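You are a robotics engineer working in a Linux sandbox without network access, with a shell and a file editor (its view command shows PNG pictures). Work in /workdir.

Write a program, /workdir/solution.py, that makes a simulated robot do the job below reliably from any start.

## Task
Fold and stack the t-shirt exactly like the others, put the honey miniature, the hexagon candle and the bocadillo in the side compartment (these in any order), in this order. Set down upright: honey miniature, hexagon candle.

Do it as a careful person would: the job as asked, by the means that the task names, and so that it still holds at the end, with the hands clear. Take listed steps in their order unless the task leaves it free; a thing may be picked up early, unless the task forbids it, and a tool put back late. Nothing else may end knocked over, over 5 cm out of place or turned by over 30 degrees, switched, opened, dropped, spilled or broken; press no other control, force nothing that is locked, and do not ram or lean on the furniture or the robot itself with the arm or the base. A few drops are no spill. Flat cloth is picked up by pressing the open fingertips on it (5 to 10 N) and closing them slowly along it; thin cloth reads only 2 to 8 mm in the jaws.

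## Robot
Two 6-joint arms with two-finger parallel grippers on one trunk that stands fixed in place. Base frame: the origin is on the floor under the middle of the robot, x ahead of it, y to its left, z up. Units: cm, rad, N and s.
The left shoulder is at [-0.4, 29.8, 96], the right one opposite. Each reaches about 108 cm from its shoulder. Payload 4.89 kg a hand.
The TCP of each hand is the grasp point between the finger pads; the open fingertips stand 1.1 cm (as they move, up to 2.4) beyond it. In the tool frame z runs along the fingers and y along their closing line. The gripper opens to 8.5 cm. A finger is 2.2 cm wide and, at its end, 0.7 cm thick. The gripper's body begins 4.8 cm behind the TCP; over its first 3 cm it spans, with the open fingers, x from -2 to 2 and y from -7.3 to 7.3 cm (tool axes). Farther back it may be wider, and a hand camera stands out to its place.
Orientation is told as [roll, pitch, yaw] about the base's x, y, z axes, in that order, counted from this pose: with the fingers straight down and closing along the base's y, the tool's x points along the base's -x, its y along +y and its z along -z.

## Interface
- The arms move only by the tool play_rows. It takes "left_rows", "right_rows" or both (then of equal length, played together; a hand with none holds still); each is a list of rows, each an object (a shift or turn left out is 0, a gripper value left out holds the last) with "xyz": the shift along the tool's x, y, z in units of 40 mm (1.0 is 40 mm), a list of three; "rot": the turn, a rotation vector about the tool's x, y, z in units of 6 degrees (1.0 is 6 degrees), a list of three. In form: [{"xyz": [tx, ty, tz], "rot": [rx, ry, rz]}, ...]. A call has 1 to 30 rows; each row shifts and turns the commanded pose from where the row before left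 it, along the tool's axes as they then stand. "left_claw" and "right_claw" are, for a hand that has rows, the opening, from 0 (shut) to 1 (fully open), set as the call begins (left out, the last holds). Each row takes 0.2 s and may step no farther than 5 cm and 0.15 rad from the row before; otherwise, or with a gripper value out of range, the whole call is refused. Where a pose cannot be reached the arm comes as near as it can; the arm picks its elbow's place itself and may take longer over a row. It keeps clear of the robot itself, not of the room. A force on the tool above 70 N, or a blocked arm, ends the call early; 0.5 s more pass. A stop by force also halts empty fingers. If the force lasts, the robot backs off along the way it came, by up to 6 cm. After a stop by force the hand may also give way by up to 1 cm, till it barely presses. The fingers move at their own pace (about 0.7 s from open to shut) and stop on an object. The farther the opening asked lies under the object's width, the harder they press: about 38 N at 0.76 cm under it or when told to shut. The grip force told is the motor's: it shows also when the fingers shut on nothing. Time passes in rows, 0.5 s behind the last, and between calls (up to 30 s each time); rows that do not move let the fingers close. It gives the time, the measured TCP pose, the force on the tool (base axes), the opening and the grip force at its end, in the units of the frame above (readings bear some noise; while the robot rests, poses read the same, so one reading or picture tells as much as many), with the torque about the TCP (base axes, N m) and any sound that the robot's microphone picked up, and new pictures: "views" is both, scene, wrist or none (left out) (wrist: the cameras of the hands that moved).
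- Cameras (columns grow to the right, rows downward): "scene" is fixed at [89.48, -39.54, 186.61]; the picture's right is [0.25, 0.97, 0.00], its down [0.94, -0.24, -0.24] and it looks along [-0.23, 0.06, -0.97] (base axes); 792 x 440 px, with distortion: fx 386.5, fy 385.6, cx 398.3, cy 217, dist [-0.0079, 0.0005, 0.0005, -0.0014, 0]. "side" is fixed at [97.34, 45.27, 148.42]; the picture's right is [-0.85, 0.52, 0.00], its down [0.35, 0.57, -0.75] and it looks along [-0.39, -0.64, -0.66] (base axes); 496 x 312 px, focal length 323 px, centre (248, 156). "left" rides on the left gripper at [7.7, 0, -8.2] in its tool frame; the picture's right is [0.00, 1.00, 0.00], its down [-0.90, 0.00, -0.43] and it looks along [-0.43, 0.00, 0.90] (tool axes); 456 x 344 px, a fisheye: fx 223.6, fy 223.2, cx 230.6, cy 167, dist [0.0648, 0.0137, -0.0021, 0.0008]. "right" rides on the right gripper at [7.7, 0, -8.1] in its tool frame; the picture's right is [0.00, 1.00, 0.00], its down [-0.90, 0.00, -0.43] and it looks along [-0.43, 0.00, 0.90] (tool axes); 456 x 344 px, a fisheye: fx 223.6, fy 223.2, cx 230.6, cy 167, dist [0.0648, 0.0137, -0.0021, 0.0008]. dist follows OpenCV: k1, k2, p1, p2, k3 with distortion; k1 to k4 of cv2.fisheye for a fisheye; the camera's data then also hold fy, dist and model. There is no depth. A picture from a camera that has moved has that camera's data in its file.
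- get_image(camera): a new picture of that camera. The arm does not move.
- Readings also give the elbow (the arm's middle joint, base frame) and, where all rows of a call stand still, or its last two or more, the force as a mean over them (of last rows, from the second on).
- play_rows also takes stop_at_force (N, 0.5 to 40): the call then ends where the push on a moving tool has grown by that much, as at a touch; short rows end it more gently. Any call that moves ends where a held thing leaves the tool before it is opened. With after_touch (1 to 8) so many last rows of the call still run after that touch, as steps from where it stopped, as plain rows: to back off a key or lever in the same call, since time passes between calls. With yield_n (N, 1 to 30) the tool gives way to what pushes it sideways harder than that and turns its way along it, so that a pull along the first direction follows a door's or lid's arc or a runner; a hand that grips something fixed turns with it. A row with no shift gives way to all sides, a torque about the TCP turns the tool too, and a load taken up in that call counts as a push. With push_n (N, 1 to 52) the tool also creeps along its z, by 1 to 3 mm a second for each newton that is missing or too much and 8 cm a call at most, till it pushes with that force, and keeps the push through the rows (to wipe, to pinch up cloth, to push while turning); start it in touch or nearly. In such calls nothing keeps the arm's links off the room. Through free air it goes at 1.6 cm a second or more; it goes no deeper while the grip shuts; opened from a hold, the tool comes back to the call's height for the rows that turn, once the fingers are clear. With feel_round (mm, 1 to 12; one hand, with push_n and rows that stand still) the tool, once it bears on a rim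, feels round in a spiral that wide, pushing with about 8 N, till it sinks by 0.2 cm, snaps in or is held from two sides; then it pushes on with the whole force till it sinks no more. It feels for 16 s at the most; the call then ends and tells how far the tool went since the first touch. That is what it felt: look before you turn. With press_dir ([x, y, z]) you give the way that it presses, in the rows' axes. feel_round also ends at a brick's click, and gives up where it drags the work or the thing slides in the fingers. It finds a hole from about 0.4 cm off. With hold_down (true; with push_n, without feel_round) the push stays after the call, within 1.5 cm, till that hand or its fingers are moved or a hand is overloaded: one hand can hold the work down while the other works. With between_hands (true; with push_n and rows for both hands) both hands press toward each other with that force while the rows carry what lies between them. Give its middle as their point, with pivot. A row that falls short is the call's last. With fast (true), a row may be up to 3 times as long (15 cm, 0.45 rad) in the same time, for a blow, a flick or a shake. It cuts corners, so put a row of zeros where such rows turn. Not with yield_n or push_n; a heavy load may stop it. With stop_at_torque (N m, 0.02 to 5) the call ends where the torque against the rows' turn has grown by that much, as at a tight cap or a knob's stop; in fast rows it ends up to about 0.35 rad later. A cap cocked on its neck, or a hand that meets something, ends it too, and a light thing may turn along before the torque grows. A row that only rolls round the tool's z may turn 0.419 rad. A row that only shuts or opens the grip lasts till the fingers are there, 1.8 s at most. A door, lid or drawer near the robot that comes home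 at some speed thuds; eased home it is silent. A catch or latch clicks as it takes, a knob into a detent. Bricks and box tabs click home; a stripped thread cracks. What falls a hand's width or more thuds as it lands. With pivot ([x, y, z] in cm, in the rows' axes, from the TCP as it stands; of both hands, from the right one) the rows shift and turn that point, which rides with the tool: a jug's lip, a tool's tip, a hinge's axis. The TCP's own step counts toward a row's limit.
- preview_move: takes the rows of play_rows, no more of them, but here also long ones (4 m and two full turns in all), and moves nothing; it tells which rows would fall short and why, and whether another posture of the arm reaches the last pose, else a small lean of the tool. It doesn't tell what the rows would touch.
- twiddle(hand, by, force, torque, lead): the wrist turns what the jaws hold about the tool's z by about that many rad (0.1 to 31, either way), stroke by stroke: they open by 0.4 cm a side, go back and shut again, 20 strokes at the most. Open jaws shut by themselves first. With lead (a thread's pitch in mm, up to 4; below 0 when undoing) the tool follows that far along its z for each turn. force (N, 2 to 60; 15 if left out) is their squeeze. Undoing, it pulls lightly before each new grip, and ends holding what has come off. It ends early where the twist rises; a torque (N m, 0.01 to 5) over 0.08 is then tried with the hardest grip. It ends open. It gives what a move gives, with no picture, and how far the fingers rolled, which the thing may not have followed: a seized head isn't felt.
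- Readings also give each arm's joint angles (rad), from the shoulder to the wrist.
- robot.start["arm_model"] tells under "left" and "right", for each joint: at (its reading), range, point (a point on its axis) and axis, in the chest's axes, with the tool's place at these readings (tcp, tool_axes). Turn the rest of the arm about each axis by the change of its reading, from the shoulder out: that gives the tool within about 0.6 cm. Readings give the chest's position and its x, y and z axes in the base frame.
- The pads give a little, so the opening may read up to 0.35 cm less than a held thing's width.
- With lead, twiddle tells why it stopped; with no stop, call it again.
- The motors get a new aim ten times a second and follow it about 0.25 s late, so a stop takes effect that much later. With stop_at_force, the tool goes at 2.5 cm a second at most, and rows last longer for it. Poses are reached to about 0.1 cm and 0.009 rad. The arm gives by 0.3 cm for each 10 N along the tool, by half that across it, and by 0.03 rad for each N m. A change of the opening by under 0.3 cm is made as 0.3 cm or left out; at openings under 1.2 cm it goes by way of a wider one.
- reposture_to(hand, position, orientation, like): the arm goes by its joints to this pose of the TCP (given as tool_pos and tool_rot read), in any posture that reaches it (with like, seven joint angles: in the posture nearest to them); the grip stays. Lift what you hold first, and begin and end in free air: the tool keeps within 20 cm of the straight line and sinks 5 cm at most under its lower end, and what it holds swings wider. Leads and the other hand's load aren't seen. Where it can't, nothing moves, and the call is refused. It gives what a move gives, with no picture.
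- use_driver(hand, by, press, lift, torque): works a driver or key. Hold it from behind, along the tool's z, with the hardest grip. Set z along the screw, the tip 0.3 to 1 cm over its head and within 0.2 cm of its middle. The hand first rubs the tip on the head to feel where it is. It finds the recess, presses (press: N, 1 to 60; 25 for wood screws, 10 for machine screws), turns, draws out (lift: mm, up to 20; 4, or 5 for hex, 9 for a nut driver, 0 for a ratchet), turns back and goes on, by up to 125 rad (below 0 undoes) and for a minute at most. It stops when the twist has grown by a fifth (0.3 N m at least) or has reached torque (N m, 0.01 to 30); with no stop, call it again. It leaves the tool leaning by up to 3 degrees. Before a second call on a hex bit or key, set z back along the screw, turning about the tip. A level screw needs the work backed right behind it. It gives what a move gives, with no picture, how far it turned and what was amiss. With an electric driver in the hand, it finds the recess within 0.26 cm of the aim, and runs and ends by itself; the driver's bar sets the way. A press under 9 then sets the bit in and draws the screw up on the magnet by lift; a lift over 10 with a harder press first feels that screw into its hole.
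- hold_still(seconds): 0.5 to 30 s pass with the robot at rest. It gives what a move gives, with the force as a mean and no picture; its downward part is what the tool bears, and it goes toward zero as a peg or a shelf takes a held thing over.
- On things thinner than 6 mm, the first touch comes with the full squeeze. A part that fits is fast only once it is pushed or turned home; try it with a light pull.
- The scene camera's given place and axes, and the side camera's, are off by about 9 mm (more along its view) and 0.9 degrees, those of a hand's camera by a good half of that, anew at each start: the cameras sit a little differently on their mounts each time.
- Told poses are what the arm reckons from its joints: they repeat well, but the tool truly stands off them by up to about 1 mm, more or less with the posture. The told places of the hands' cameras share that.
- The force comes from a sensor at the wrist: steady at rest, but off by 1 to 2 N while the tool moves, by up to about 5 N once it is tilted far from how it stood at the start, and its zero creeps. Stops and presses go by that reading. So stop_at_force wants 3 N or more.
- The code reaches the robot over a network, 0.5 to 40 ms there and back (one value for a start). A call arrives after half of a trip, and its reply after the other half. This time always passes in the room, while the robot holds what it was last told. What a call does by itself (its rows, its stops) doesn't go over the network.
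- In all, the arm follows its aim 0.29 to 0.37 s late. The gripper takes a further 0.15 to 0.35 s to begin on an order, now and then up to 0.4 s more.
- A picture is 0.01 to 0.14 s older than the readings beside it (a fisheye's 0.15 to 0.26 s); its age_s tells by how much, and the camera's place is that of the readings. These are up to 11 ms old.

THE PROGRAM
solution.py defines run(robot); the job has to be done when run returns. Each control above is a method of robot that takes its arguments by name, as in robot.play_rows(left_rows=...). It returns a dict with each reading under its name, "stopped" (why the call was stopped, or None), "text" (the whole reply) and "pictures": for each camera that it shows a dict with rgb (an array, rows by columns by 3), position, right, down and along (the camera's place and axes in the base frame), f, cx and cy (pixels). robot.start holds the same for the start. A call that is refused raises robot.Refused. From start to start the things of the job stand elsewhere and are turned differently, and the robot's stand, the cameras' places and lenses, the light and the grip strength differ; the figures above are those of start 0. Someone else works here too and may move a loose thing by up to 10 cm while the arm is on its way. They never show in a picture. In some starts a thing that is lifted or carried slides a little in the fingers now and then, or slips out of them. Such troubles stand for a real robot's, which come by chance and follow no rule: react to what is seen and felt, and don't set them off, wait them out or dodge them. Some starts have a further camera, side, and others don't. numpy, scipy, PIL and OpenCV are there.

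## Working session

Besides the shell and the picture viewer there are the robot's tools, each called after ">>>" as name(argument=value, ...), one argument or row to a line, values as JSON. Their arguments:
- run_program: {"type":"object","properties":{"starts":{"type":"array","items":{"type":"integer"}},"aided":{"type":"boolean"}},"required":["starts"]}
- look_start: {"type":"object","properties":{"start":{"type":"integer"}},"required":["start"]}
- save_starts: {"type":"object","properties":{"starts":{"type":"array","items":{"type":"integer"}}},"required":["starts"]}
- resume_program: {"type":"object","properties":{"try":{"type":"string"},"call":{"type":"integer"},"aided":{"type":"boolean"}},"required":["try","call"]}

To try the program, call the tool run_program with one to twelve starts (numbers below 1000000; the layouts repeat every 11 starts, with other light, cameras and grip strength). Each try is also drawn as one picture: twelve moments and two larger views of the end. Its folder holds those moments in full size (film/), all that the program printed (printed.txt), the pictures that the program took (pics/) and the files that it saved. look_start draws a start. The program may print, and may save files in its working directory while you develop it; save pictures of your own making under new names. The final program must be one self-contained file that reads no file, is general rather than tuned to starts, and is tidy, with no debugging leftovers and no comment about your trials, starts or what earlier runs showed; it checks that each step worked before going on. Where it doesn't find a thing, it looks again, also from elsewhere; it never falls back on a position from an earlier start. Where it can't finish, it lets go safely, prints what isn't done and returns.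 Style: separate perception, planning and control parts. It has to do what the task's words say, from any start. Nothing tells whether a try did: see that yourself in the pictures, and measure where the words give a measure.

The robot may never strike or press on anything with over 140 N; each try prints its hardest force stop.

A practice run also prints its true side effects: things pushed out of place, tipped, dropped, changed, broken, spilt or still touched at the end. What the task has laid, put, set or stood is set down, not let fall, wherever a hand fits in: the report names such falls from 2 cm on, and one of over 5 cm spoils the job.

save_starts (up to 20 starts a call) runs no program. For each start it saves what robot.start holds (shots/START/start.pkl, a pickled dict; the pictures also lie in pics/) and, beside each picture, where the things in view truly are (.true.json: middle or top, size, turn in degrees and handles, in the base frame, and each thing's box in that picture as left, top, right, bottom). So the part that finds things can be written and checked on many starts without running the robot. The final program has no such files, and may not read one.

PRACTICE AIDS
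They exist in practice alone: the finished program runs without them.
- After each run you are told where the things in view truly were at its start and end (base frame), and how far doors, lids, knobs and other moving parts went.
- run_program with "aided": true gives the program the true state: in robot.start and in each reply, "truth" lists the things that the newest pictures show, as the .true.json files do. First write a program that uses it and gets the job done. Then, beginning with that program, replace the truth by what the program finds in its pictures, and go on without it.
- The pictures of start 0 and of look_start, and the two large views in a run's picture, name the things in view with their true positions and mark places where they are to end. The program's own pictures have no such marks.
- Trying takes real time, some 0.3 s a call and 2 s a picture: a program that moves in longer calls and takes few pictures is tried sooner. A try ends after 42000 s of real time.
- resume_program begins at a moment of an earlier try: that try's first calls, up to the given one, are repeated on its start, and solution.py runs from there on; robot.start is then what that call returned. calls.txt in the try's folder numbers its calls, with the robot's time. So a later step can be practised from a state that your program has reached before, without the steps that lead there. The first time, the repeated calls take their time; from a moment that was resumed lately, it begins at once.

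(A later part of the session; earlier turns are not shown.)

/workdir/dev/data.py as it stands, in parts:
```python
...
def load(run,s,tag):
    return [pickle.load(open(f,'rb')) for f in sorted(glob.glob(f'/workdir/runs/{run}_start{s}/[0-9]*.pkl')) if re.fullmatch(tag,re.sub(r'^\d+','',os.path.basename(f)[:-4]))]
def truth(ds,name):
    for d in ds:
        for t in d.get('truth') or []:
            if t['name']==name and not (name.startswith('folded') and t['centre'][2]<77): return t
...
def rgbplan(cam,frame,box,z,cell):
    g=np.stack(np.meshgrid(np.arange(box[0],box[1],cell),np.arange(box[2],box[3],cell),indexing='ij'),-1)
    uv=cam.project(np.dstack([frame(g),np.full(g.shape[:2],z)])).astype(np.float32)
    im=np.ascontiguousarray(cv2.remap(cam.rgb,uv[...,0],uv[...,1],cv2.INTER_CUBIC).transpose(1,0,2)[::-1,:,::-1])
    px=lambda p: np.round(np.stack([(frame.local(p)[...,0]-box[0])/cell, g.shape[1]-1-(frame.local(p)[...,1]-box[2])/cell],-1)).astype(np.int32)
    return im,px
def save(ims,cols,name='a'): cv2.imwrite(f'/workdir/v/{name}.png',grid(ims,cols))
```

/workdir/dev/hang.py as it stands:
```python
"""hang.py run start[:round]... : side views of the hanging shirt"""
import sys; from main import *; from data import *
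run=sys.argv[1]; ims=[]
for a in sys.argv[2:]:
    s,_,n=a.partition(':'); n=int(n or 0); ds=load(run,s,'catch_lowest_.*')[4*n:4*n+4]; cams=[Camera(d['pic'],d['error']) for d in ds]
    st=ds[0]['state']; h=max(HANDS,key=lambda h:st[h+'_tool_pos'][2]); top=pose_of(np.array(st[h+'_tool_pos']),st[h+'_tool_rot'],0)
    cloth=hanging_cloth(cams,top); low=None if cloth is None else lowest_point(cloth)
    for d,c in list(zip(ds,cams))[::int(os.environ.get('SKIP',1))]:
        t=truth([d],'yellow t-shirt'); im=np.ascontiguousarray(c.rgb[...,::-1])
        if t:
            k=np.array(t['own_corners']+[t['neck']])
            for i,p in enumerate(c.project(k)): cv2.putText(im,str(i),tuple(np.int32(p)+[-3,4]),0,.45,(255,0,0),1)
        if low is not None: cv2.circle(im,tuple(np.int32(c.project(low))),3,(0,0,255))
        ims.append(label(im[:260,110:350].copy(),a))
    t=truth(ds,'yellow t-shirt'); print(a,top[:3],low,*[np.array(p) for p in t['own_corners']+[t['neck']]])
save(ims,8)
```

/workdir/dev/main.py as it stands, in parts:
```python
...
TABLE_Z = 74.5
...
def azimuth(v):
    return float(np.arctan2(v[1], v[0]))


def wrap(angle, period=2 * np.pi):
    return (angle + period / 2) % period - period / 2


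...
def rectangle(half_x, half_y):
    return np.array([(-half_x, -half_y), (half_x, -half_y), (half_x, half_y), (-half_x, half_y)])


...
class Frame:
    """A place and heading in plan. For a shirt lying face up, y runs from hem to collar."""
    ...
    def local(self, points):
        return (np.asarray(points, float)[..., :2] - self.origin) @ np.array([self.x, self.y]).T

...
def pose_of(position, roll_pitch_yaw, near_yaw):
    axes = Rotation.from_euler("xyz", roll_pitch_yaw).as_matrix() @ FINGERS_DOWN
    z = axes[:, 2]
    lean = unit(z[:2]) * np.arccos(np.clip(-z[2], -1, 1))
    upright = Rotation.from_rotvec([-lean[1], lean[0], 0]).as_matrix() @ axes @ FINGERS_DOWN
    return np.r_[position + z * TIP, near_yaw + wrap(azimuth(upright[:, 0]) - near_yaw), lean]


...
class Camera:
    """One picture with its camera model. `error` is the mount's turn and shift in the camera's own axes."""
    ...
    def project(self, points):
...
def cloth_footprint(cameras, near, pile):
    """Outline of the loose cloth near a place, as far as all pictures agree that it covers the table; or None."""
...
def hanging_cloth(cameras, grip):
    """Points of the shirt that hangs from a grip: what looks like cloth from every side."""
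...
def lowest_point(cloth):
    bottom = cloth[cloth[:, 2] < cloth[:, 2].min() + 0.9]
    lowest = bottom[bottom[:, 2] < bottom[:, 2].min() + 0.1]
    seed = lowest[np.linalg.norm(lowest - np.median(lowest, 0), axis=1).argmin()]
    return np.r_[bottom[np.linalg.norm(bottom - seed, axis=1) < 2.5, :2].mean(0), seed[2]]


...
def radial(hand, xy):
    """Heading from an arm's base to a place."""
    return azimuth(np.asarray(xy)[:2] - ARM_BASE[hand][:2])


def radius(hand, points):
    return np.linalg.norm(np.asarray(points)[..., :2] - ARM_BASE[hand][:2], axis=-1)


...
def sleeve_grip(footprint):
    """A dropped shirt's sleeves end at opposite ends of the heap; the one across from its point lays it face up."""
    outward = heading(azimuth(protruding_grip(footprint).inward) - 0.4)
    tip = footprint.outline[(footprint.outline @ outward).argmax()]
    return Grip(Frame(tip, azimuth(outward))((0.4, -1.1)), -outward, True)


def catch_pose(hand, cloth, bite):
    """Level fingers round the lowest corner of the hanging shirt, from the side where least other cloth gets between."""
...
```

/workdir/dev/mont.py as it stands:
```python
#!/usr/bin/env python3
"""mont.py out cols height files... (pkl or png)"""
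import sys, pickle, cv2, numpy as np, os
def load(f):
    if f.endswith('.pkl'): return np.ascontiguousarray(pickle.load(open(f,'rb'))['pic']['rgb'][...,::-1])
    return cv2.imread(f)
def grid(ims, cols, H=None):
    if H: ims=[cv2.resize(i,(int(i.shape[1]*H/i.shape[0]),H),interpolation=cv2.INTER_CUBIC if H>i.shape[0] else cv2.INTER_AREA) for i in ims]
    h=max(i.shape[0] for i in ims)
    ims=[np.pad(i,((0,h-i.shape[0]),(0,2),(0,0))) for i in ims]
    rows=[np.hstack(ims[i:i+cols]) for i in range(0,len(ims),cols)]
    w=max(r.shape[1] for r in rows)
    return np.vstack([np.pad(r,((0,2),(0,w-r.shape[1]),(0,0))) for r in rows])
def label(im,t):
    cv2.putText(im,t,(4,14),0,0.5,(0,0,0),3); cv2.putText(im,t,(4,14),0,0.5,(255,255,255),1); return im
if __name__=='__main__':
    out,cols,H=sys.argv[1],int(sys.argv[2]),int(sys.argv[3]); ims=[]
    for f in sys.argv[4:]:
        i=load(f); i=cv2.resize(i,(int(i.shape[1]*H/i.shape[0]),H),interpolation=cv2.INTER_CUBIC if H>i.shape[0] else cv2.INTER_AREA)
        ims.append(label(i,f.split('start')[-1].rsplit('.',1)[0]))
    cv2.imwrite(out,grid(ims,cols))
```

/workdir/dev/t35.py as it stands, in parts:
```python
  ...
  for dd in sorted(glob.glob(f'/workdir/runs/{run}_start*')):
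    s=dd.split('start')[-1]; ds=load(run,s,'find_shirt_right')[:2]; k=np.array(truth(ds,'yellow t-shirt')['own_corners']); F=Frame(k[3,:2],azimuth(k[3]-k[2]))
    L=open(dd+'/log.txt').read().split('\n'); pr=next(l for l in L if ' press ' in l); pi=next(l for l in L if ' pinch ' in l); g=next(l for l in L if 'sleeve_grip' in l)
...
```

View /workdir/runs/015_start335/film.png

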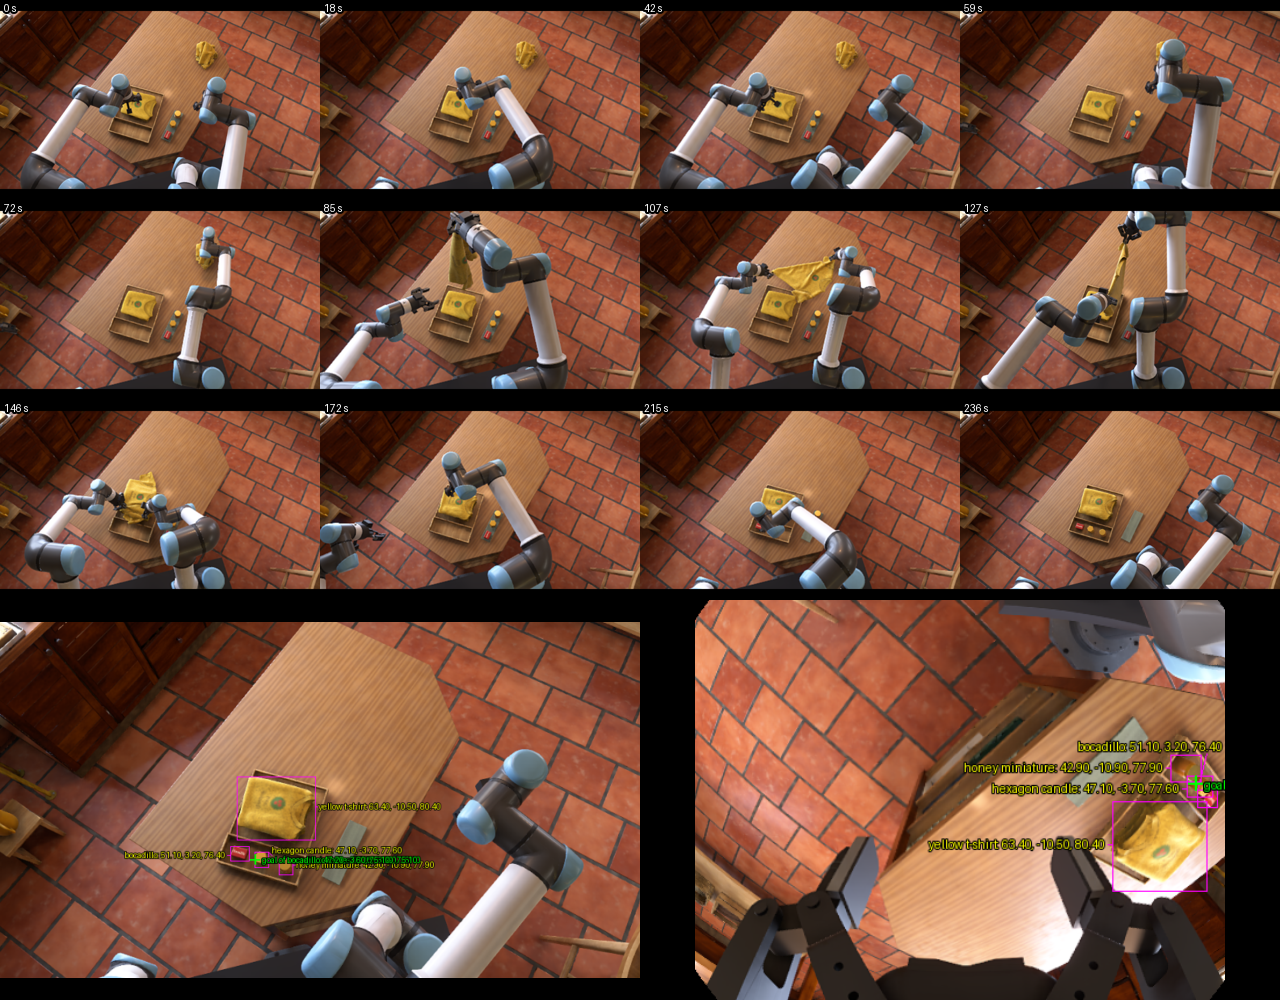

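```bash
cd /workdir/dev; BOX='(-34,20,-18,16)' CELL=.15 COLS=4 python rep.py 015 fold_sides 330 331 334 335 336 338 340; cp ../v/a.png ../v/b.png;  BOX='(-34,20,-18,16)' CELL=.15 COLS=4 python rep.py 014 fold_sides 220 221 222 223 224 226 227 229 >/dev/null; python - <<'E'
import cv2,numpy as np
a=cv2.imread('/workdir/v/b.png');b=cv2.imread('/workdir/v/a.png');cv2.imwrite('/workdir/v/a.png',np.vstack([a,b]))
E
```

```text
330 fold_s x -25.3..11.9 y -12.5..7.8 size [16.4 32.4] top 4.2 own (-19.3,4.5,-4.5) (8.9,7.8,0.6) (16.0,-0.3,-3.3) (-27.2,0.7,-3.1) (-5.9,9.9,0.2)
330 fold_s x -25.3..11.9 y -12.5..7.8 size [16.4 32.4] top 4.2 own (-19.3,4.5,-4.5) (8.9,7.8,0.6) (16.0,-0.3,-3.3) (-27.2,0.7,-3.1) (-5.9,9.9,0.2)
331 fold_s x -28.5..14.5 y -11.8..4.0 size [15.2 43. ] top 3.3 own (-17.5,5.0,-4.5) (9.8,6.7,0.2) (15.8,2.6,-3.2) (-28.5,3.0,-4.6) (-7.0,10.1,0.2)
334 fold_s x -21.9..15.4 y -11.6..5.1 size [15.1 29.5] top 2.9 own (-18.3,5.3,-4.5) (10.7,6.8,-0.4) (15.2,2.4,-3.4) (-25.5,0.4,-3.1) (-6.6,9.5,0.2)
335 fold_s x -28.8..11.0 y -12.2..5.5 size [17.3 30.1] top 2.7 own (-18.6,4.5,-4.5) (8.3,6.5,0.2) (14.8,-2.1,0.3) (-27.9,2.7,-4.1) (-6.0,9.6,0.2)
336 fold_s x -26.6..10.7 y -13.0..5.7 size [16.8 37.3] top 2.5 own (-18.6,4.1,-4.5) (6.5,6.1,0.4) (14.4,-1.2,-0.6) (-26.2,3.1,-3.7) (-6.5,9.6,0.2)
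338 fold_s x -22.8..11.8 y -11.8..7.5 size [15.9 31.3] top 5.1 own (-18.4,3.7,-4.5) (8.1,6.4,0.2) (15.2,0.4,-2.5) (-26.1,-0.5,-2.9) (-7.7,9.2,0.2)
340 fold_s x -26.4..9.2 y -12.7..6.6 size [18.5 35.7] top 3.2 own (-17.5,4.0,-4.5) (9.2,6.6,0.8) (14.4,0.3,-0.7) (-25.8,2.6,-4.5) (-5.9,9.1,0.2)
```

View /workdir/v/a.png

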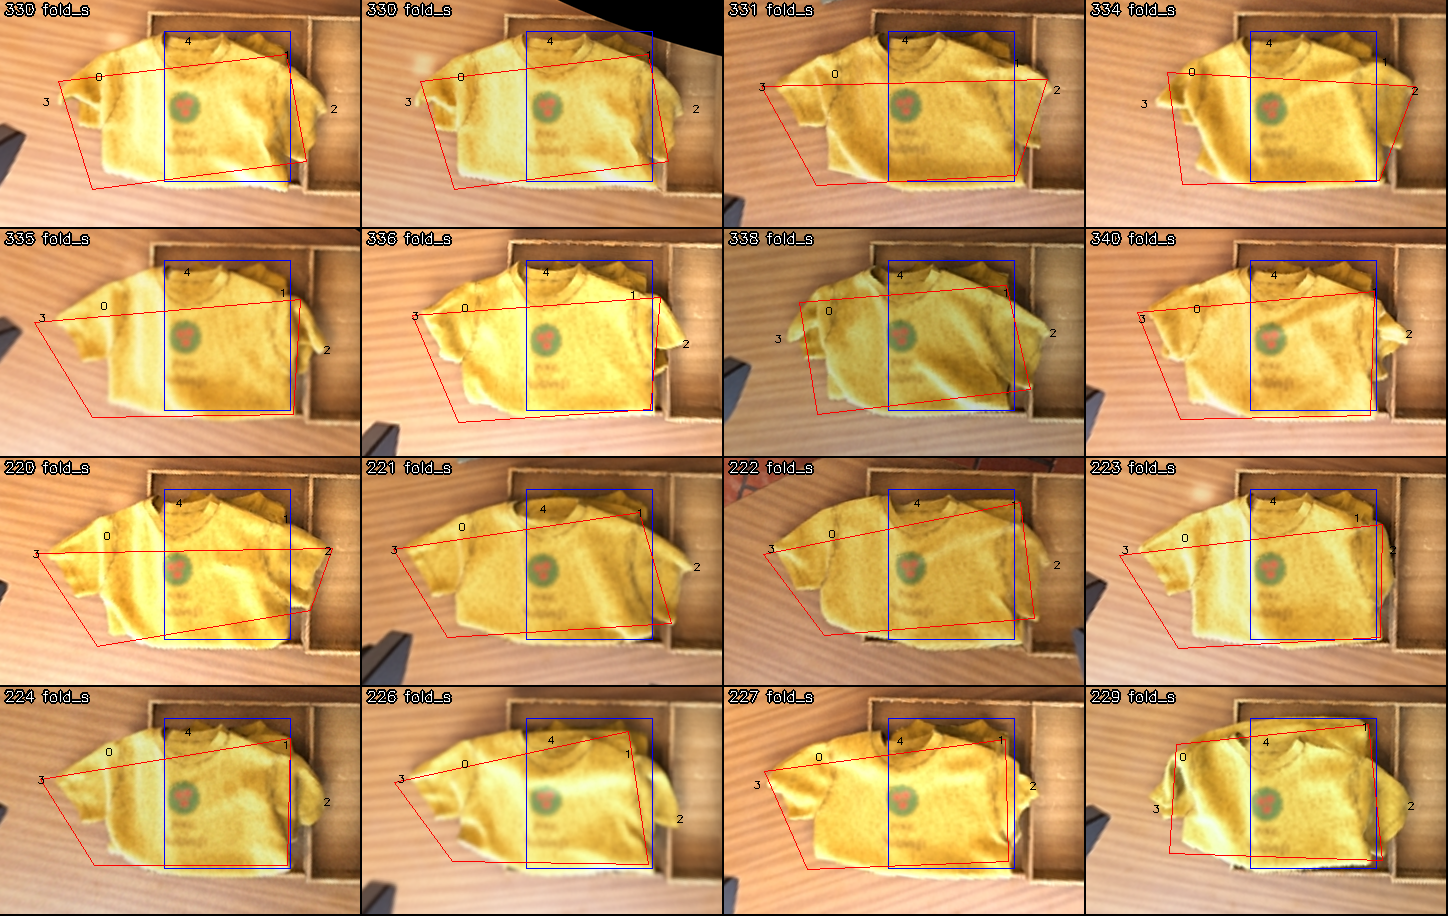

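```bash
cd /workdir/dev; sed -i 's/im\[:260,110:350\]/im[:330,110:350]/' hang.py; SKIP=2 python hang.py 015 338:1 338:2 333:0 333:1 336:0 336:1 339:1 339:2 340:1 340:2 332:0 343:1; grep -E "pinch L|lowest_point|span" ../runs/015_start338/log.txt | tail -8 | cut -c1-200;  grep -E "pinch L|lowest_point|span|catch" ../runs/015_start333/log.txt | cut -c1-200
```

```text
338:1 [ 67.66 -19.87 154.97] [ 67.26 -14.72 112.97] [ 72.5 -13.8 116.3] [ 66.8 -12.6 112.8] [ 68.1 -26.8 129.7] [ 69.9 -24.5 138.1] [ 67.7 -20.2 154.1]
338:2 [ 67.92  20.06 155.09] [ 67.68  23.68 110.69] [ 73.5  16.8 131.5] [ 63.5  21.5 155.3] [ 58.9  25.5 126.1] [ 67.3  26.2 110.5] [ 64.3  12.7 115.6]
333:0 [ 67.92 -20.09 154.96] [ 63.43 -17.25 114.56] [ 64.4 -14.9 123.3] [ 67.8 -23.1 114.5] [ 69.5 -17.5 121.8] [ 67.9 -20.1 154.6] [ 73.7 -18.1 140.9]
333:1 [ 67.95 -20.09 154.95] [ 62.86 -16.52 114.55] [ 64.3 -14.9 123.3] [ 67.7 -23.1 114.5] [ 69.4 -17.5 121.8] [ 68.  -20.1 154.6] [ 73.7 -18.1 140.8]
336:0 [ 67.95 -20.09 155.01] [ 69.8  -20.39 107.41] [ 69.5 -27.9 122.5] [ 70.  -21.4 106.6] [ 61.9 -19.5 108.2] [ 68.1 -20.1 155. ] [ 69.1 -24.9 130.9]
336:1 [ 67.99  19.99 154.98] [ 62.14  16.74 109.78] [ 72.5  20.3 133.3] [ 68.2  21.2 154. ] [ 72.8  24.1 122.2] [ 62.5  17.4 109.5] [ 71.8  12.  114. ]
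339:1 [ 67.87 -20.08 155.04] [ 72.82 -13.62 109.44] [ 69.2 -20.7 119.2] [ 72.6 -14.  108.9] [ 73.8 -22.5 120.5] [ 63.8 -18.3 146.4] [ 72.4 -17.4 146.1]
339:2 [ 67.97  20.02 155.08] [ 61.57  13.28 111.08] [ 71.1  21.  134.8] [ 65.6  20.3 153.9] [ 70.5  21.8 124.1] [ 58.5  16.2 110.9] [ 67.4  23.9 115.8]
340:1 [ 67.93  20.03 155.1 ] [ 69.52  17.73 122.7 ] [ 72.8  16.4 125.5] [ 71.3  14.1 143.5] [ 66.4  16.8 143.8] [ 69.2  18.6 122.2] [ 76.   18.  139.9]
340:2 [ 68.08 -19.93 155.07] [ 61.37 -19.59 111.07] [ 70.4 -14.2 126.9] [ 60.9 -19.8 110.4] [ 75.9 -17.7 112.8] [ 66.4 -20.3 153.6] [ 71.6 -24.7 135.4]
332:0 [ 68.14 -20.04 154.93] [ 71.13 -25.12 108.93] [ 63.5 -14.2 124.4] [ 71.5 -26.3 108.6] [ 68.6 -16.9 111.3] [ 68.4 -19.9 155.1] [ 67.  -21.  133.1]
343:1 [ 68.07  19.89 154.93] [ 69.81  20.55 111.73] [ 63.5  22.3 127.3] [ 70.3  21.  111.3] [ 71.2  15.8 113.8] [ 66.4  20.4 153.4] [ 72.1  20.4 135.6]
#92 [131s r3121]    span 32.0
#106 [151s r3812]      pinch L[ 72.56 -14.41  82.24] F[-1.8  1.1 15.7] w0.56 R[ 60.57 -22.63  81.81] F[-0.1  0.1 10.4] w5.63
#107 [154s r4056]      pinch L[ 72.57 -14.4   82.24] F[-1.6  1.  14.9] w0.56 R[ 60.57 -22.52  82.18] F[-6.3  4.1 24.8] w0.67
#112 [159s r4383]    span 14.2
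#133 [197s r5289]      pinch L[ 50.64  21.   108.43] F[-0.3  0.4 -0.5] w8.51 R[ 61.96 -31.37  81.85] F[ 0.4 -1.7  9.5] w0.48
#145 [211s r5501]    lowest_point [ 67.26 -14.78 113.  ] cpu0.0
#161 [233s r5829]    lowest_point [ 67.68  23.3  111.  ] cpu0.0
#165 [245s r5992]    span 46.5
#57 [71s r404]      pinch L[ 43.88  42.02 130.48] F[-0.1  0.6 -0.1] w8.53 R[ 90.47 -74.23  77.09] F[ 0.   0.6 10.5] w0.36
#61 [78s r826] > _catch_lowest
#69 [86s r1176]    lowest_point [ 63.79 -17.65 114.6 ] cpu0.0
#69 [86s r1176]    catch_pose [ 64.2  -19.81 116.    -1.38   0.3   -1.54] cpu0.0
#71 [90s r1360]      catch_lowest L[ 63.76 -17.36 116.  ] F[ 0.   1.  -0.2] w0.0 R[ 65.75 -20.83 155.73] F[-2.1  1.7  1.9] w0.36
#81 [103s r1904]    lowest_point [ 63.09 -16.83 114.6 ] cpu0.0
#81 [103s r1904]    catch_pose [ 63.51 -18.99 116.5   -1.38   0.3   -1.54] cpu0.0
#83 [107s r2078]      catch_lowest L[ 63.12 -16.55 116.56] F[-0.5  1.7 -0.4] w0.0 R[ 65.72 -20.82 155.69] F[-2.3  1.6  2.5] w0.36
#93 [119s r2664]    lowest_point [ 63.14 -17.2  114.6 ] cpu0.0
#93 [119s r2664]    catch_pose [ 63.33 -19.39 117.1   -1.48   0.14  -1.56] cpu0.0
#95 [123s r2840]      catch_lowest L[ 63.16 -16.88 117.16] F[-0.8  1.3 -0.2] w0.0 R[ 65.75 -20.84 155.72] F[-2.8  1.6  2.5] w0.36
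#97 [127s r2972] < SETBACK _catch_lowest the lowest corner was not caught L[ 61.95  -2.91 113.12] F[-0.4  1.2  0.1] w8.53 R[ 65.78 -20.79 155.71] F[-2.3  2.5  2.8] w0.36
```

View /workdir/v/a.png

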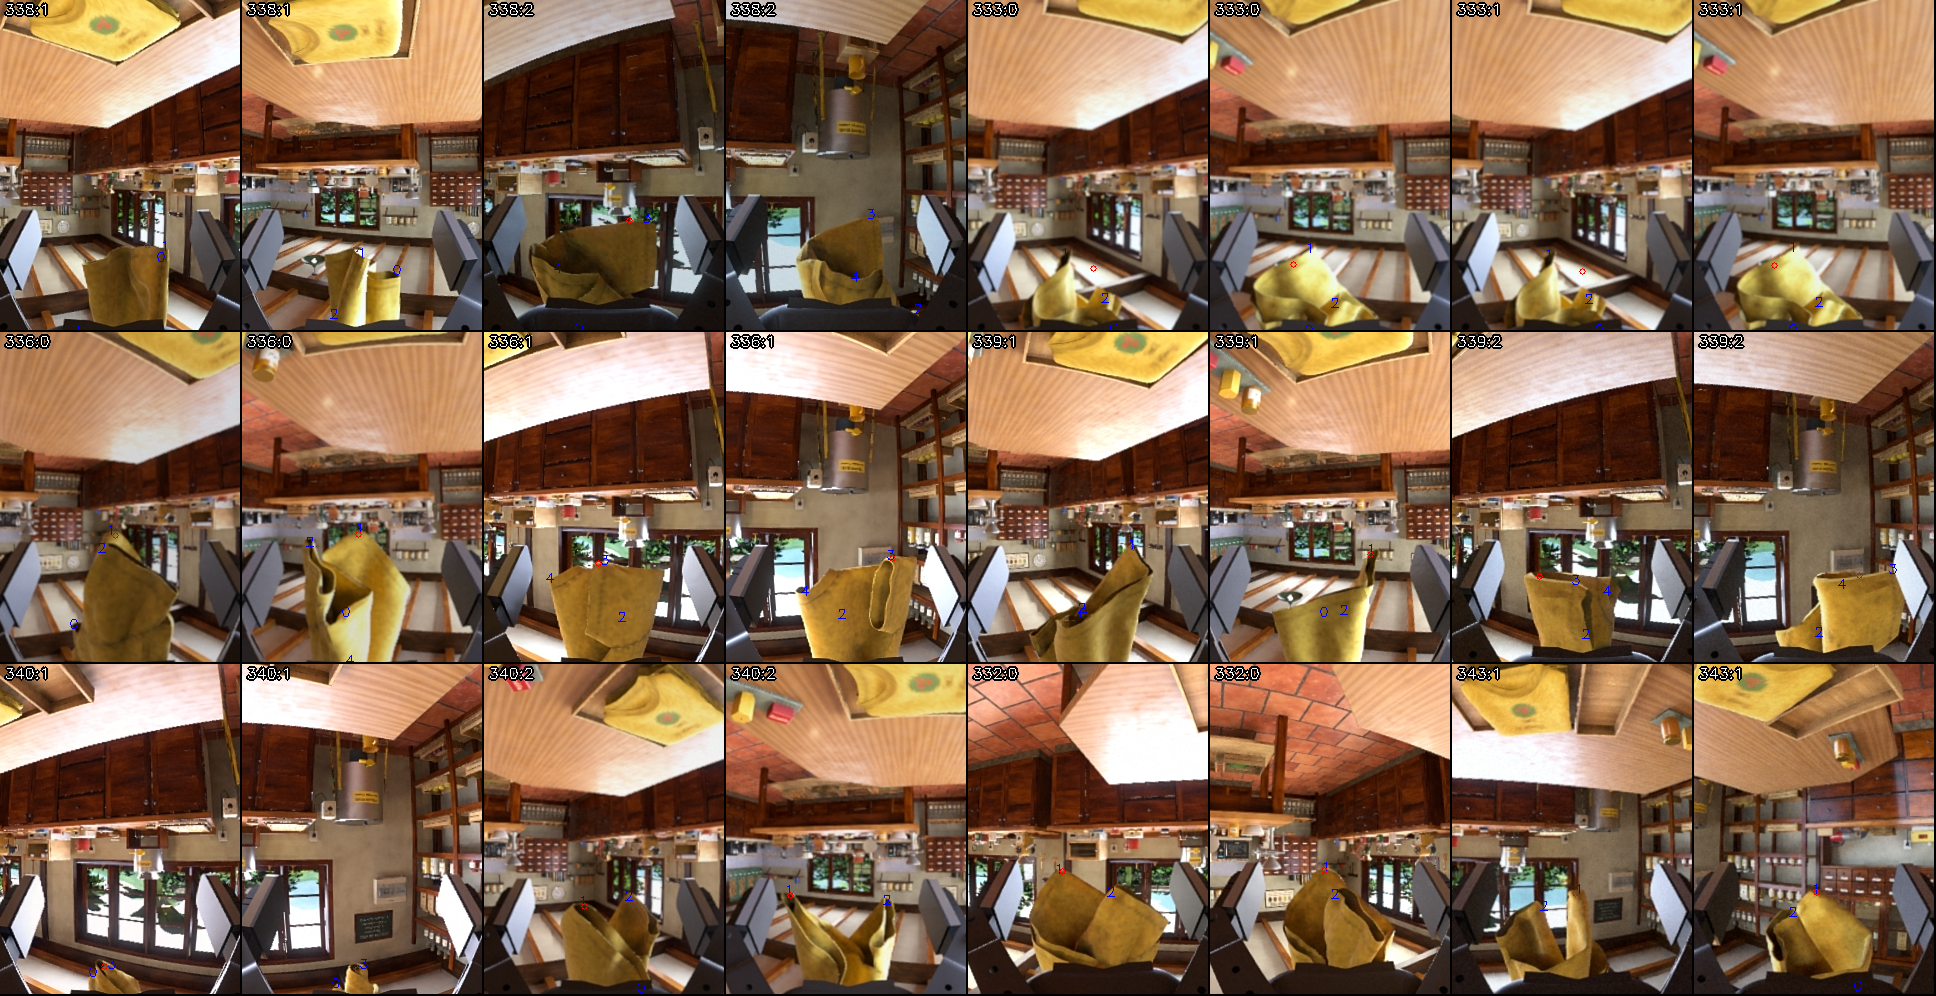

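```bash
cd /workdir/dev; sed -n '/#133/,$p' ../runs/015_start338/log.txt | cut -c1-220 | head -40; python - <<'E'
from data import *
ims=[]
for s in (338,339,340,336):
  for tag in ('stretch_lay_out_side','stretch_lay_out_scene'):
    ds=load('015',s,tag)
    for d in ds[-1:]:
        import main as M
        c=M.Camera(d['pic']); st=d['state']; mid=(np.array(st['left_tool_pos'])+st['right_tool_pos'])/2-[0,0,10]
        u,v=np.int32(c.project(mid)); im=np.pad(c.rgb[...,::-1],((200,200),(200,200),(0,0)))[v+80:v+320,u+50:u+350]
        ims.append(label(cv2.resize(im,None,fx=1.5,fy=1.5,interpolation=cv2.INTER_CUBIC),f'{s} {tag[-5:]}'))
        t=truth([d],'yellow t-shirt'); print(s,st['left_tool_pos'],st['right_tool_pos'],t['own_corners'],t['neck'])
save(ims,4)
E
```

```text
#133 [197s r5289]      pinch L[ 50.64  21.   108.43] F[-0.3  0.4 -0.5] w8.51 R[ 61.96 -31.37  81.85] F[ 0.4 -1.7  9.5] w0.48
#135 [203s r5389] < take_up right L[ 42.6   12.04 113.3 ] F[ 0.4  1.3 -1.2] w8.51 R[ 65.49 -20.61 155.75] F[ 0.2 -0.6 -4.3] w0.29
#137 [203s r5393] > _catch_lowest
#145 [211s r5501]    lowest_point [ 67.26 -14.78 113.  ] cpu0.0
#145 [211s r5501]    catch_pose [ 67.81 -16.92 114.4   -1.32   0.39  -1.52] cpu0.0
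#147 [215s r5566]      catch_lowest L[ 67.27 -14.46 114.46] F[-0.4 -0.2  0.1] w0.24 R[ 65.48 -20.61 155.74] F[ 0.2 -1.  -4.6] w0.29
#147 [215s r5566] < _catch_lowest None L[ 67.27 -14.46 114.46] F[-0.4 -0.2  0.1] w0.24 R[ 65.48 -20.61 155.74] F[ 0.2 -1.  -4.6] w0.29
#147 [215s r5566] > _change_heights
#151 [226s r5729] < _change_heights None L[ 65.71  20.85 155.87] F[ 1.1  0.1 -2.3] w0.24 R[ 41.09  10.72 107.04] F[ 0.9 -0.2 -2.6] w8.51
#153 [226s r5733] > _catch_lowest
#161 [233s r5829]    lowest_point [ 67.68  23.3  111.  ] cpu0.0
#161 [233s r5829]    catch_pose [ 69.61  24.35 112.4    0.5    1.38   0.75] cpu0.0
#163 [239s r5906]      catch_lowest L[ 65.72  20.82 155.87] F[ 1.9  0.9 -1.4] w0.24 R[ 67.23  23.29 112.31] F[ 0.1 -2.8 -4.2] w0.32
#163 [239s r5906] < _catch_lowest None L[ 65.72  20.82 155.87] F[ 1.9  0.9 -1.4] w0.24 R[ 67.23  23.29 112.31] F[ 0.1 -2.8 -4.2] w0.32
#163 [239s r5906] > lay_out
#165 [245s r5992]      stretch L[ 47.87 -19.88 114.61] F[-0.5 -8.2 -0.7] w0.24 R[ 51.14 -67.35 110.56] F[ 1.   8.  -3.1] w0.32
#165 [245s r5992]    span 46.5
#172 [255s r6125]    fit_hamper (F(63.6,-18.1,212.9) 0.0754) cpu0.0
#172 [255s r6125]    fit_collar (F(114.2,-51.5,185.3) 1.06 False) cpu0.4
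#174 [257s r6129]    fit_hamper (F(63.9,-17.9,213.4) 0.0709) cpu0.0
#174 [257s r6129]    fit_collar (F(50.4,8.1,298.0) 1.23 False) cpu0.4
#174 [257s r6129] < SETBACK lay_out its shoulders do not lie flat L[ 52.68  -5.46 108.45] F[-0.1  1.4  0.3] w8.51 R[ 66.38 -41.99 114.5 ] F[0.  0.4 0.4] w8.51
#174 [257s r6129] > put_down
#174 [257s r6129] < put_down None L[ 52.68  -5.46 108.45] F[-0.1  1.4  0.3] w8.51 R[ 66.38 -41.99 114.5 ] F[0.  0.4 0.4] w8.51
#177 [260s r6136] end
338 [47.87, -19.88, 114.61] [51.14, -67.35, 110.56] [[47.9, -39.1, 94.2], [47.8, -17.6, 115.3], [50.3, -48.9, 102.2], [53.4, -66.8, 107.3]] [47.5, -70.2, 115.4]
338 [47.87, -19.88, 114.61] [51.14, -67.35, 110.56] [[47.9, -39.1, 94.2], [47.8, -17.6, 115.3], [50.3, -48.9, 102.2], [53.4, -66.8, 107.3]] [47.5, -70.2, 115.4]
339 [68.0, -8.01, 114.67] [78.61, -56.7, 110.59] [[68.1, -26.1, 97.9], [67.2, -7.7, 112.9], [74.8, -21.9, 86.2], [79.1, -54.8, 105.9]] [79.5, -45.0, 95.3]
339 [68.0, -8.01, 114.67] [78.61, -56.7, 110.59] [[68.1, -26.1, 97.9], [67.2, -7.7, 112.9], [74.7, -21.9, 86.2], [79.1, -54.8, 105.9]] [79.5, -45.0, 95.3]
340 [40.56, 26.22, 114.72] [39.27, -24.84, 110.52] [[44.7, 5.4, 100.5], [40.9, 26.9, 112.6], [44.0, 13.7, 84.4], [39.1, -25.1, 108.2]] [42.1, -10.2, 91.5]
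340 [40.56, 26.22, 114.72] [39.27, -24.84, 110.52] [[44.7, 5.4, 100.5], [40.9, 26.9, 112.5], [44.0, 13.7, 84.4], [39.1, -25.1, 108.2]] [42.1, -10.3, 91.5]
336 [63.07, -6.97, 114.6] [73.59, -55.7, 110.52] [[72.0, -26.0, 98.3], [64.7, -7.8, 111.9], [66.0, -20.4, 82.3], [74.0, -55.6, 108.4]] [73.7, -43.6, 89.6]
336 [63.07, -6.97, 114.6] [73.59, -55.7, 110.52] [[72.0, -26.0, 98.3], [64.7, -7.8, 111.9], [66.0, -20.4, 82.3], [74.0, -55.6, 108.4]] [73.7, -43.6, 89.6]
```

View /workdir/v/a.png

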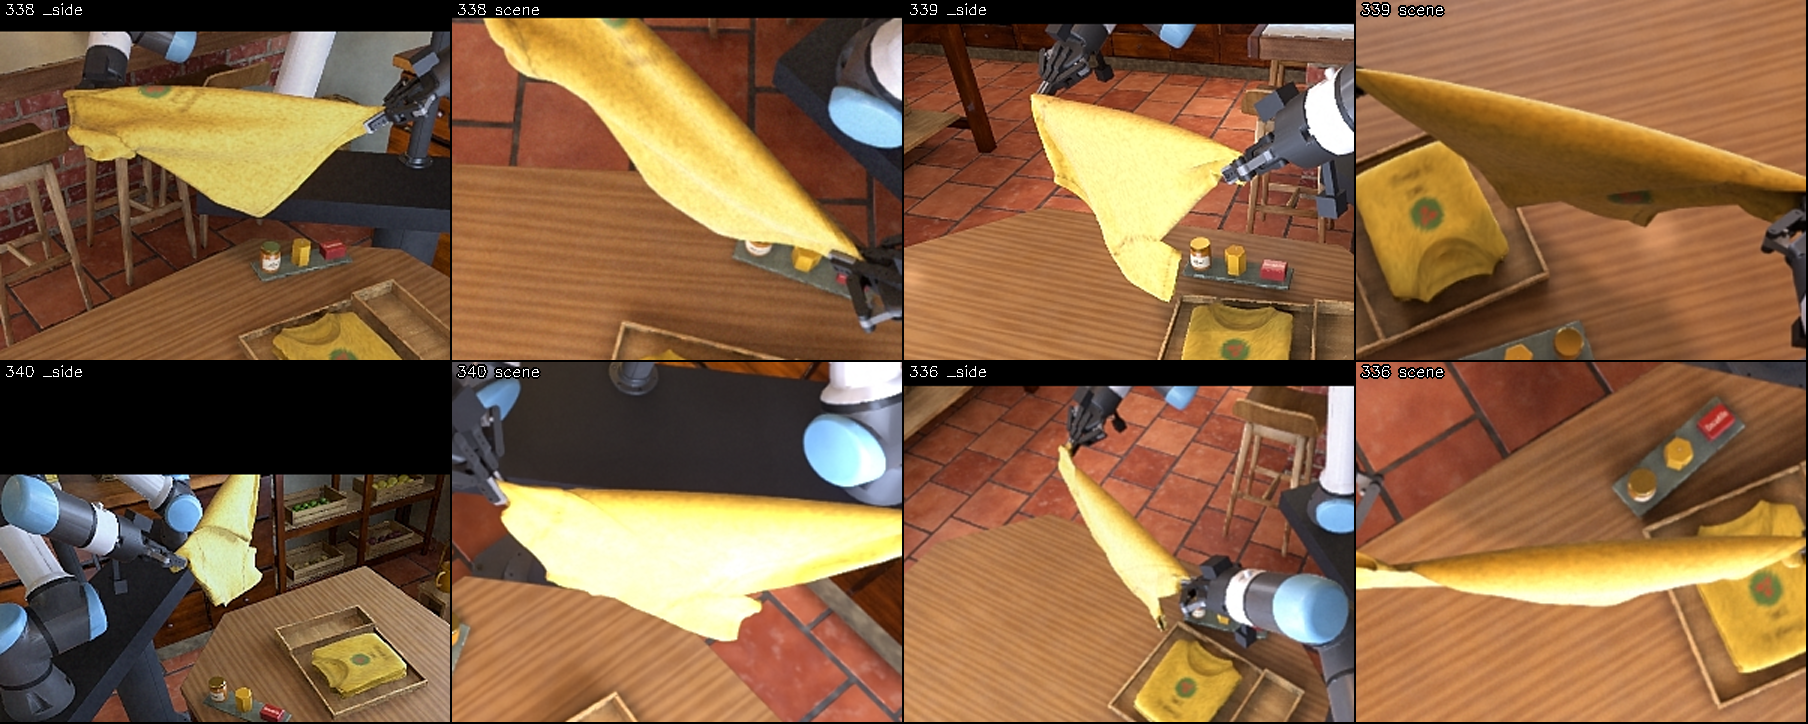

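```bash
cd /workdir/dev; cat t35.py; cat > t36.py <<'E'
import sys; from main import *; from data import *
ims=[]
for a in sys.argv[1:]:
    run,s=a.split(':'); ds=load(run,s,'find_shirt_right')[:2]; cams=[Camera(d['pic'],d['error']) for d in ds]; t=truth(ds,'yellow t-shirt')
    fp=cloth_footprint(cams,np.array(t['centre'][:2]),Frame(*ds[0]['pile'])); g=sleeve_grip(fp); F=Frame(g.place,azimuth(-g.inward))
    for c in cams[1:]:
        im,px=rgbplan(c,F,(-9,9,-11,4),TABLE_Z+.4,.06)
        for sx in (-1,1): cv2.polylines(im,[px(F(rectangle(.35,1.1)+(sx*2.35,0)))],True,(255,0,0),1)
        k=np.array(t['own_corners'])
        for i,p in enumerate(k): cv2.putText(im,str(i),tuple(px(p)+[-3,4]),0,.45,(0,0,255),1)
        ims.append(label(im,s))
save(ims,6)
E
python t36.py 014:222 015:332 015:343 014:223 015:333 014:220 015:330 014:229 015:339 015:334 015:336 015:340
```

```text
from main import *; from data import *
import sys
for run in sys.argv[1:]:
  for dd in sorted(glob.glob(f'/workdir/runs/{run}_start*')):
    s=dd.split('start')[-1]; ds=load(run,s,'find_shirt_right')[:2]; k=np.array(truth(ds,'yellow t-shirt')['own_corners']); F=Frame(k[3,:2],azimuth(k[3]-k[2]))
    L=open(dd+'/log.txt').read().split('\n'); pr=next(l for l in L if ' press ' in l); pi=next(l for l in L if ' pinch ' in l); g=next(l for l in L if 'sleeve_grip' in l)
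    num=lambda t: np.array([float(x) for x in re.findall(r'-?\d+\.?\d*',t)])
    a=num(pr.split('R[')[1]); b=num(pi.split('R[')[1]); g=num(g.split('sleeve_grip')[1]); c=load(run,s,'catch_lowest_left')
    t=truth(c[:4],'yellow t-shirt'); z=155-np.array(t['own_corners']+[t['neck']])[:,2]
    fc=next((l.split('fit_collar')[1].split(')')[1] for l in L if 'fit_collar' in l),'')
    print(s,int(s)%11,'grip',F.local(g[:2]),'dir %.0f'%np.degrees(wrap(azimuth(-g[2:4])-F.angle)),'tcp-grip',np.r_[F.local(a[:2])-F.local(g[:2]),a[2]],'F',a[5],b[5],'w',b[6],'hang',z.round(0),fc)
```

View /workdir/v/a.png

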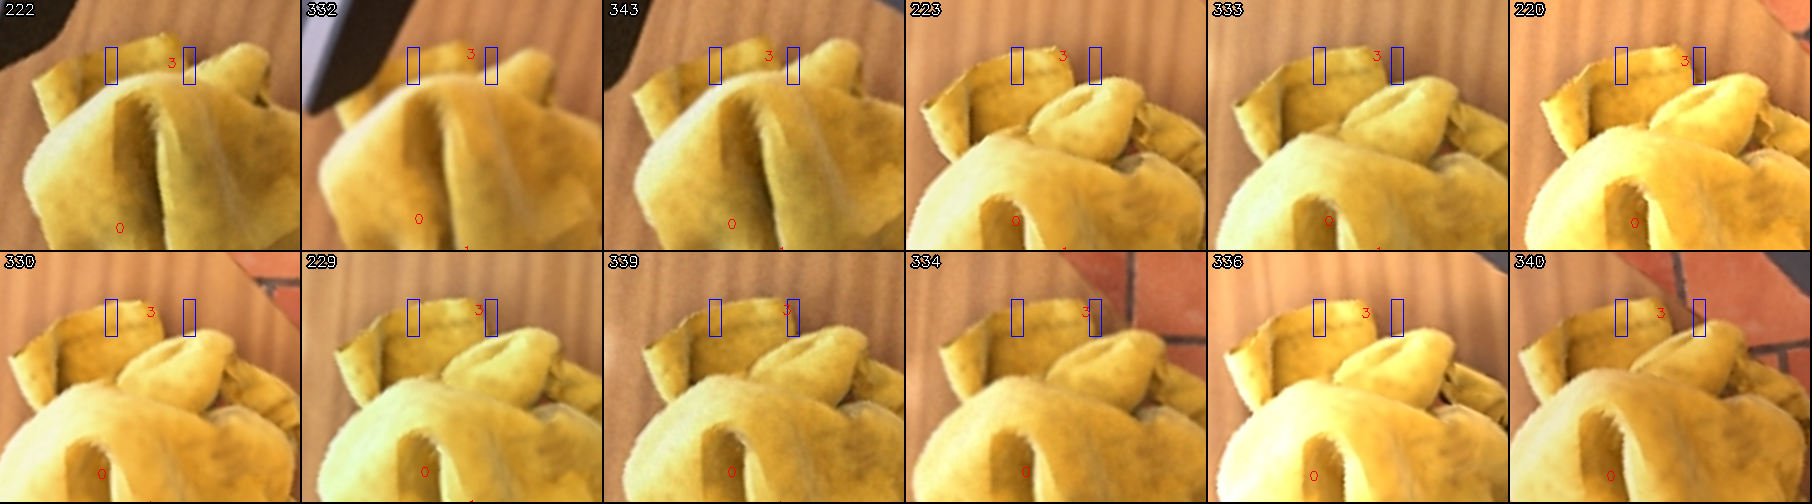

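```bash
cd /workdir/dev; cat > t37.py <<'E'
import sys; from main import *; from data import *
for s in range(220,231):
    ds=load('014',s,'find_shirt_right')[:2]; cams=[Camera(d['pic'],d['error']) for d in ds]; t=truth(ds,'yellow t-shirt')
    fp=cloth_footprint(cams,np.array(t['centre'][:2]),Frame(*ds[0]['pile'])); g=sleeve_grip(fp)
    print(s,s%11,g.place,'r %.0f'%radius('right',g.place),'out-radial %.2f'%wrap(azimuth(-g.inward)-radial('right',g.place)))
ims=[]
for run,s,n in [('014',s,0) for s in range(220,231)]+[('015',*a) for a in ((330,0),(332,0),(336,0),(338,1),(339,1),(340,1),(340,2),(343,0),(343,1),(336,1),(338,2),(339,2),(337,0))]:
    ds=load(run,s,'catch_lowest_.*')[4*n:4*n+4]; cams=[Camera(d['pic'],d['error']) for d in ds]
    st=ds[0]['state']; h=max(HANDS,key=lambda h:st[h+'_tool_pos'][2]); top=pose_of(np.array(st[h+'_tool_pos']),st[h+'_tool_rot'],0)
    cloth=hanging_cloth(cams,top); tip=lowest_point(cloth); p=catch_pose(OTHER[h],cloth,1.4); F=Frame(tip,p[3])
    low=cloth[cloth[:,2]<tip[2]+3]; a,b=F.local(low).T; foreign=((np.hypot(a,b)>2.5)&(abs(a)<5)&(b<3.2)).sum()
    im=np.zeros((240,240,3),np.uint8); px=lambda q:np.int32(np.c_[120+F.local(q)[:,0]*8,120-F.local(q)[:,1]*8])
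    c=cloth[cloth[:,2]<tip[2]+7]; c=c[np.argsort(-c[:,2])]; col=cv2.applyColorMap(np.uint8(255-(c[:,2]-tip[2])/7*255)[:,None],cv2.COLORMAP_TURBO)[:,0]
    for q,k in zip(px(c),col): cv2.circle(im,tuple(q),2,k.tolist(),-1)
    t=truth(ds,'yellow t-shirt'); k=np.array(t['own_corners']+[t['neck']])
    for i,q in enumerate(px(k)):
        if k[i,2]<tip[2]+8: cv2.putText(im,str(i),tuple(q+[-4,4]),0,.5,(255,255,255),1)
    cv2.polylines(im,[px(F(np.array([(-4.6,1),(-4.6,-5),(4.6,-5),(4.6,1)])))],False,(200,200,200),1)
    ims.append(label(im,f'{s}:{n} f{foreign} z{tip[2]:.0f} t{p[3]-1.1*radial(OTHER[h],tip):.1f}'))
save(ims,8)
E
python t37.py
```

```text
220 0 [ 95.02 -69.79] r 93 out-radial -0.45
221 1 [103.81 -72.59] r 102 out-radial -0.27
222 2 [ 80.83 -14.21] r 80 out-radial -1.72
223 3 [ 90.07 -74.59] r 90 out-radial -0.38
224 4 [ 98.17 -88.14] r 103 out-radial -0.28
225 5 [ 99.97 -74.79] r 100 out-radial -0.41
226 6 [101.47 -66.71] r 99 out-radial -0.67
227 7 [ 98.99 -82.14] r 101 out-radial -0.25
228 8 [ 98.41 -81.74] r 101 out-radial 0.27
229 9 [ 94.57 -68.09] r 92 out-radial -0.46
230 10 [102.67 -75.41] r 102 out-radial -0.59
```

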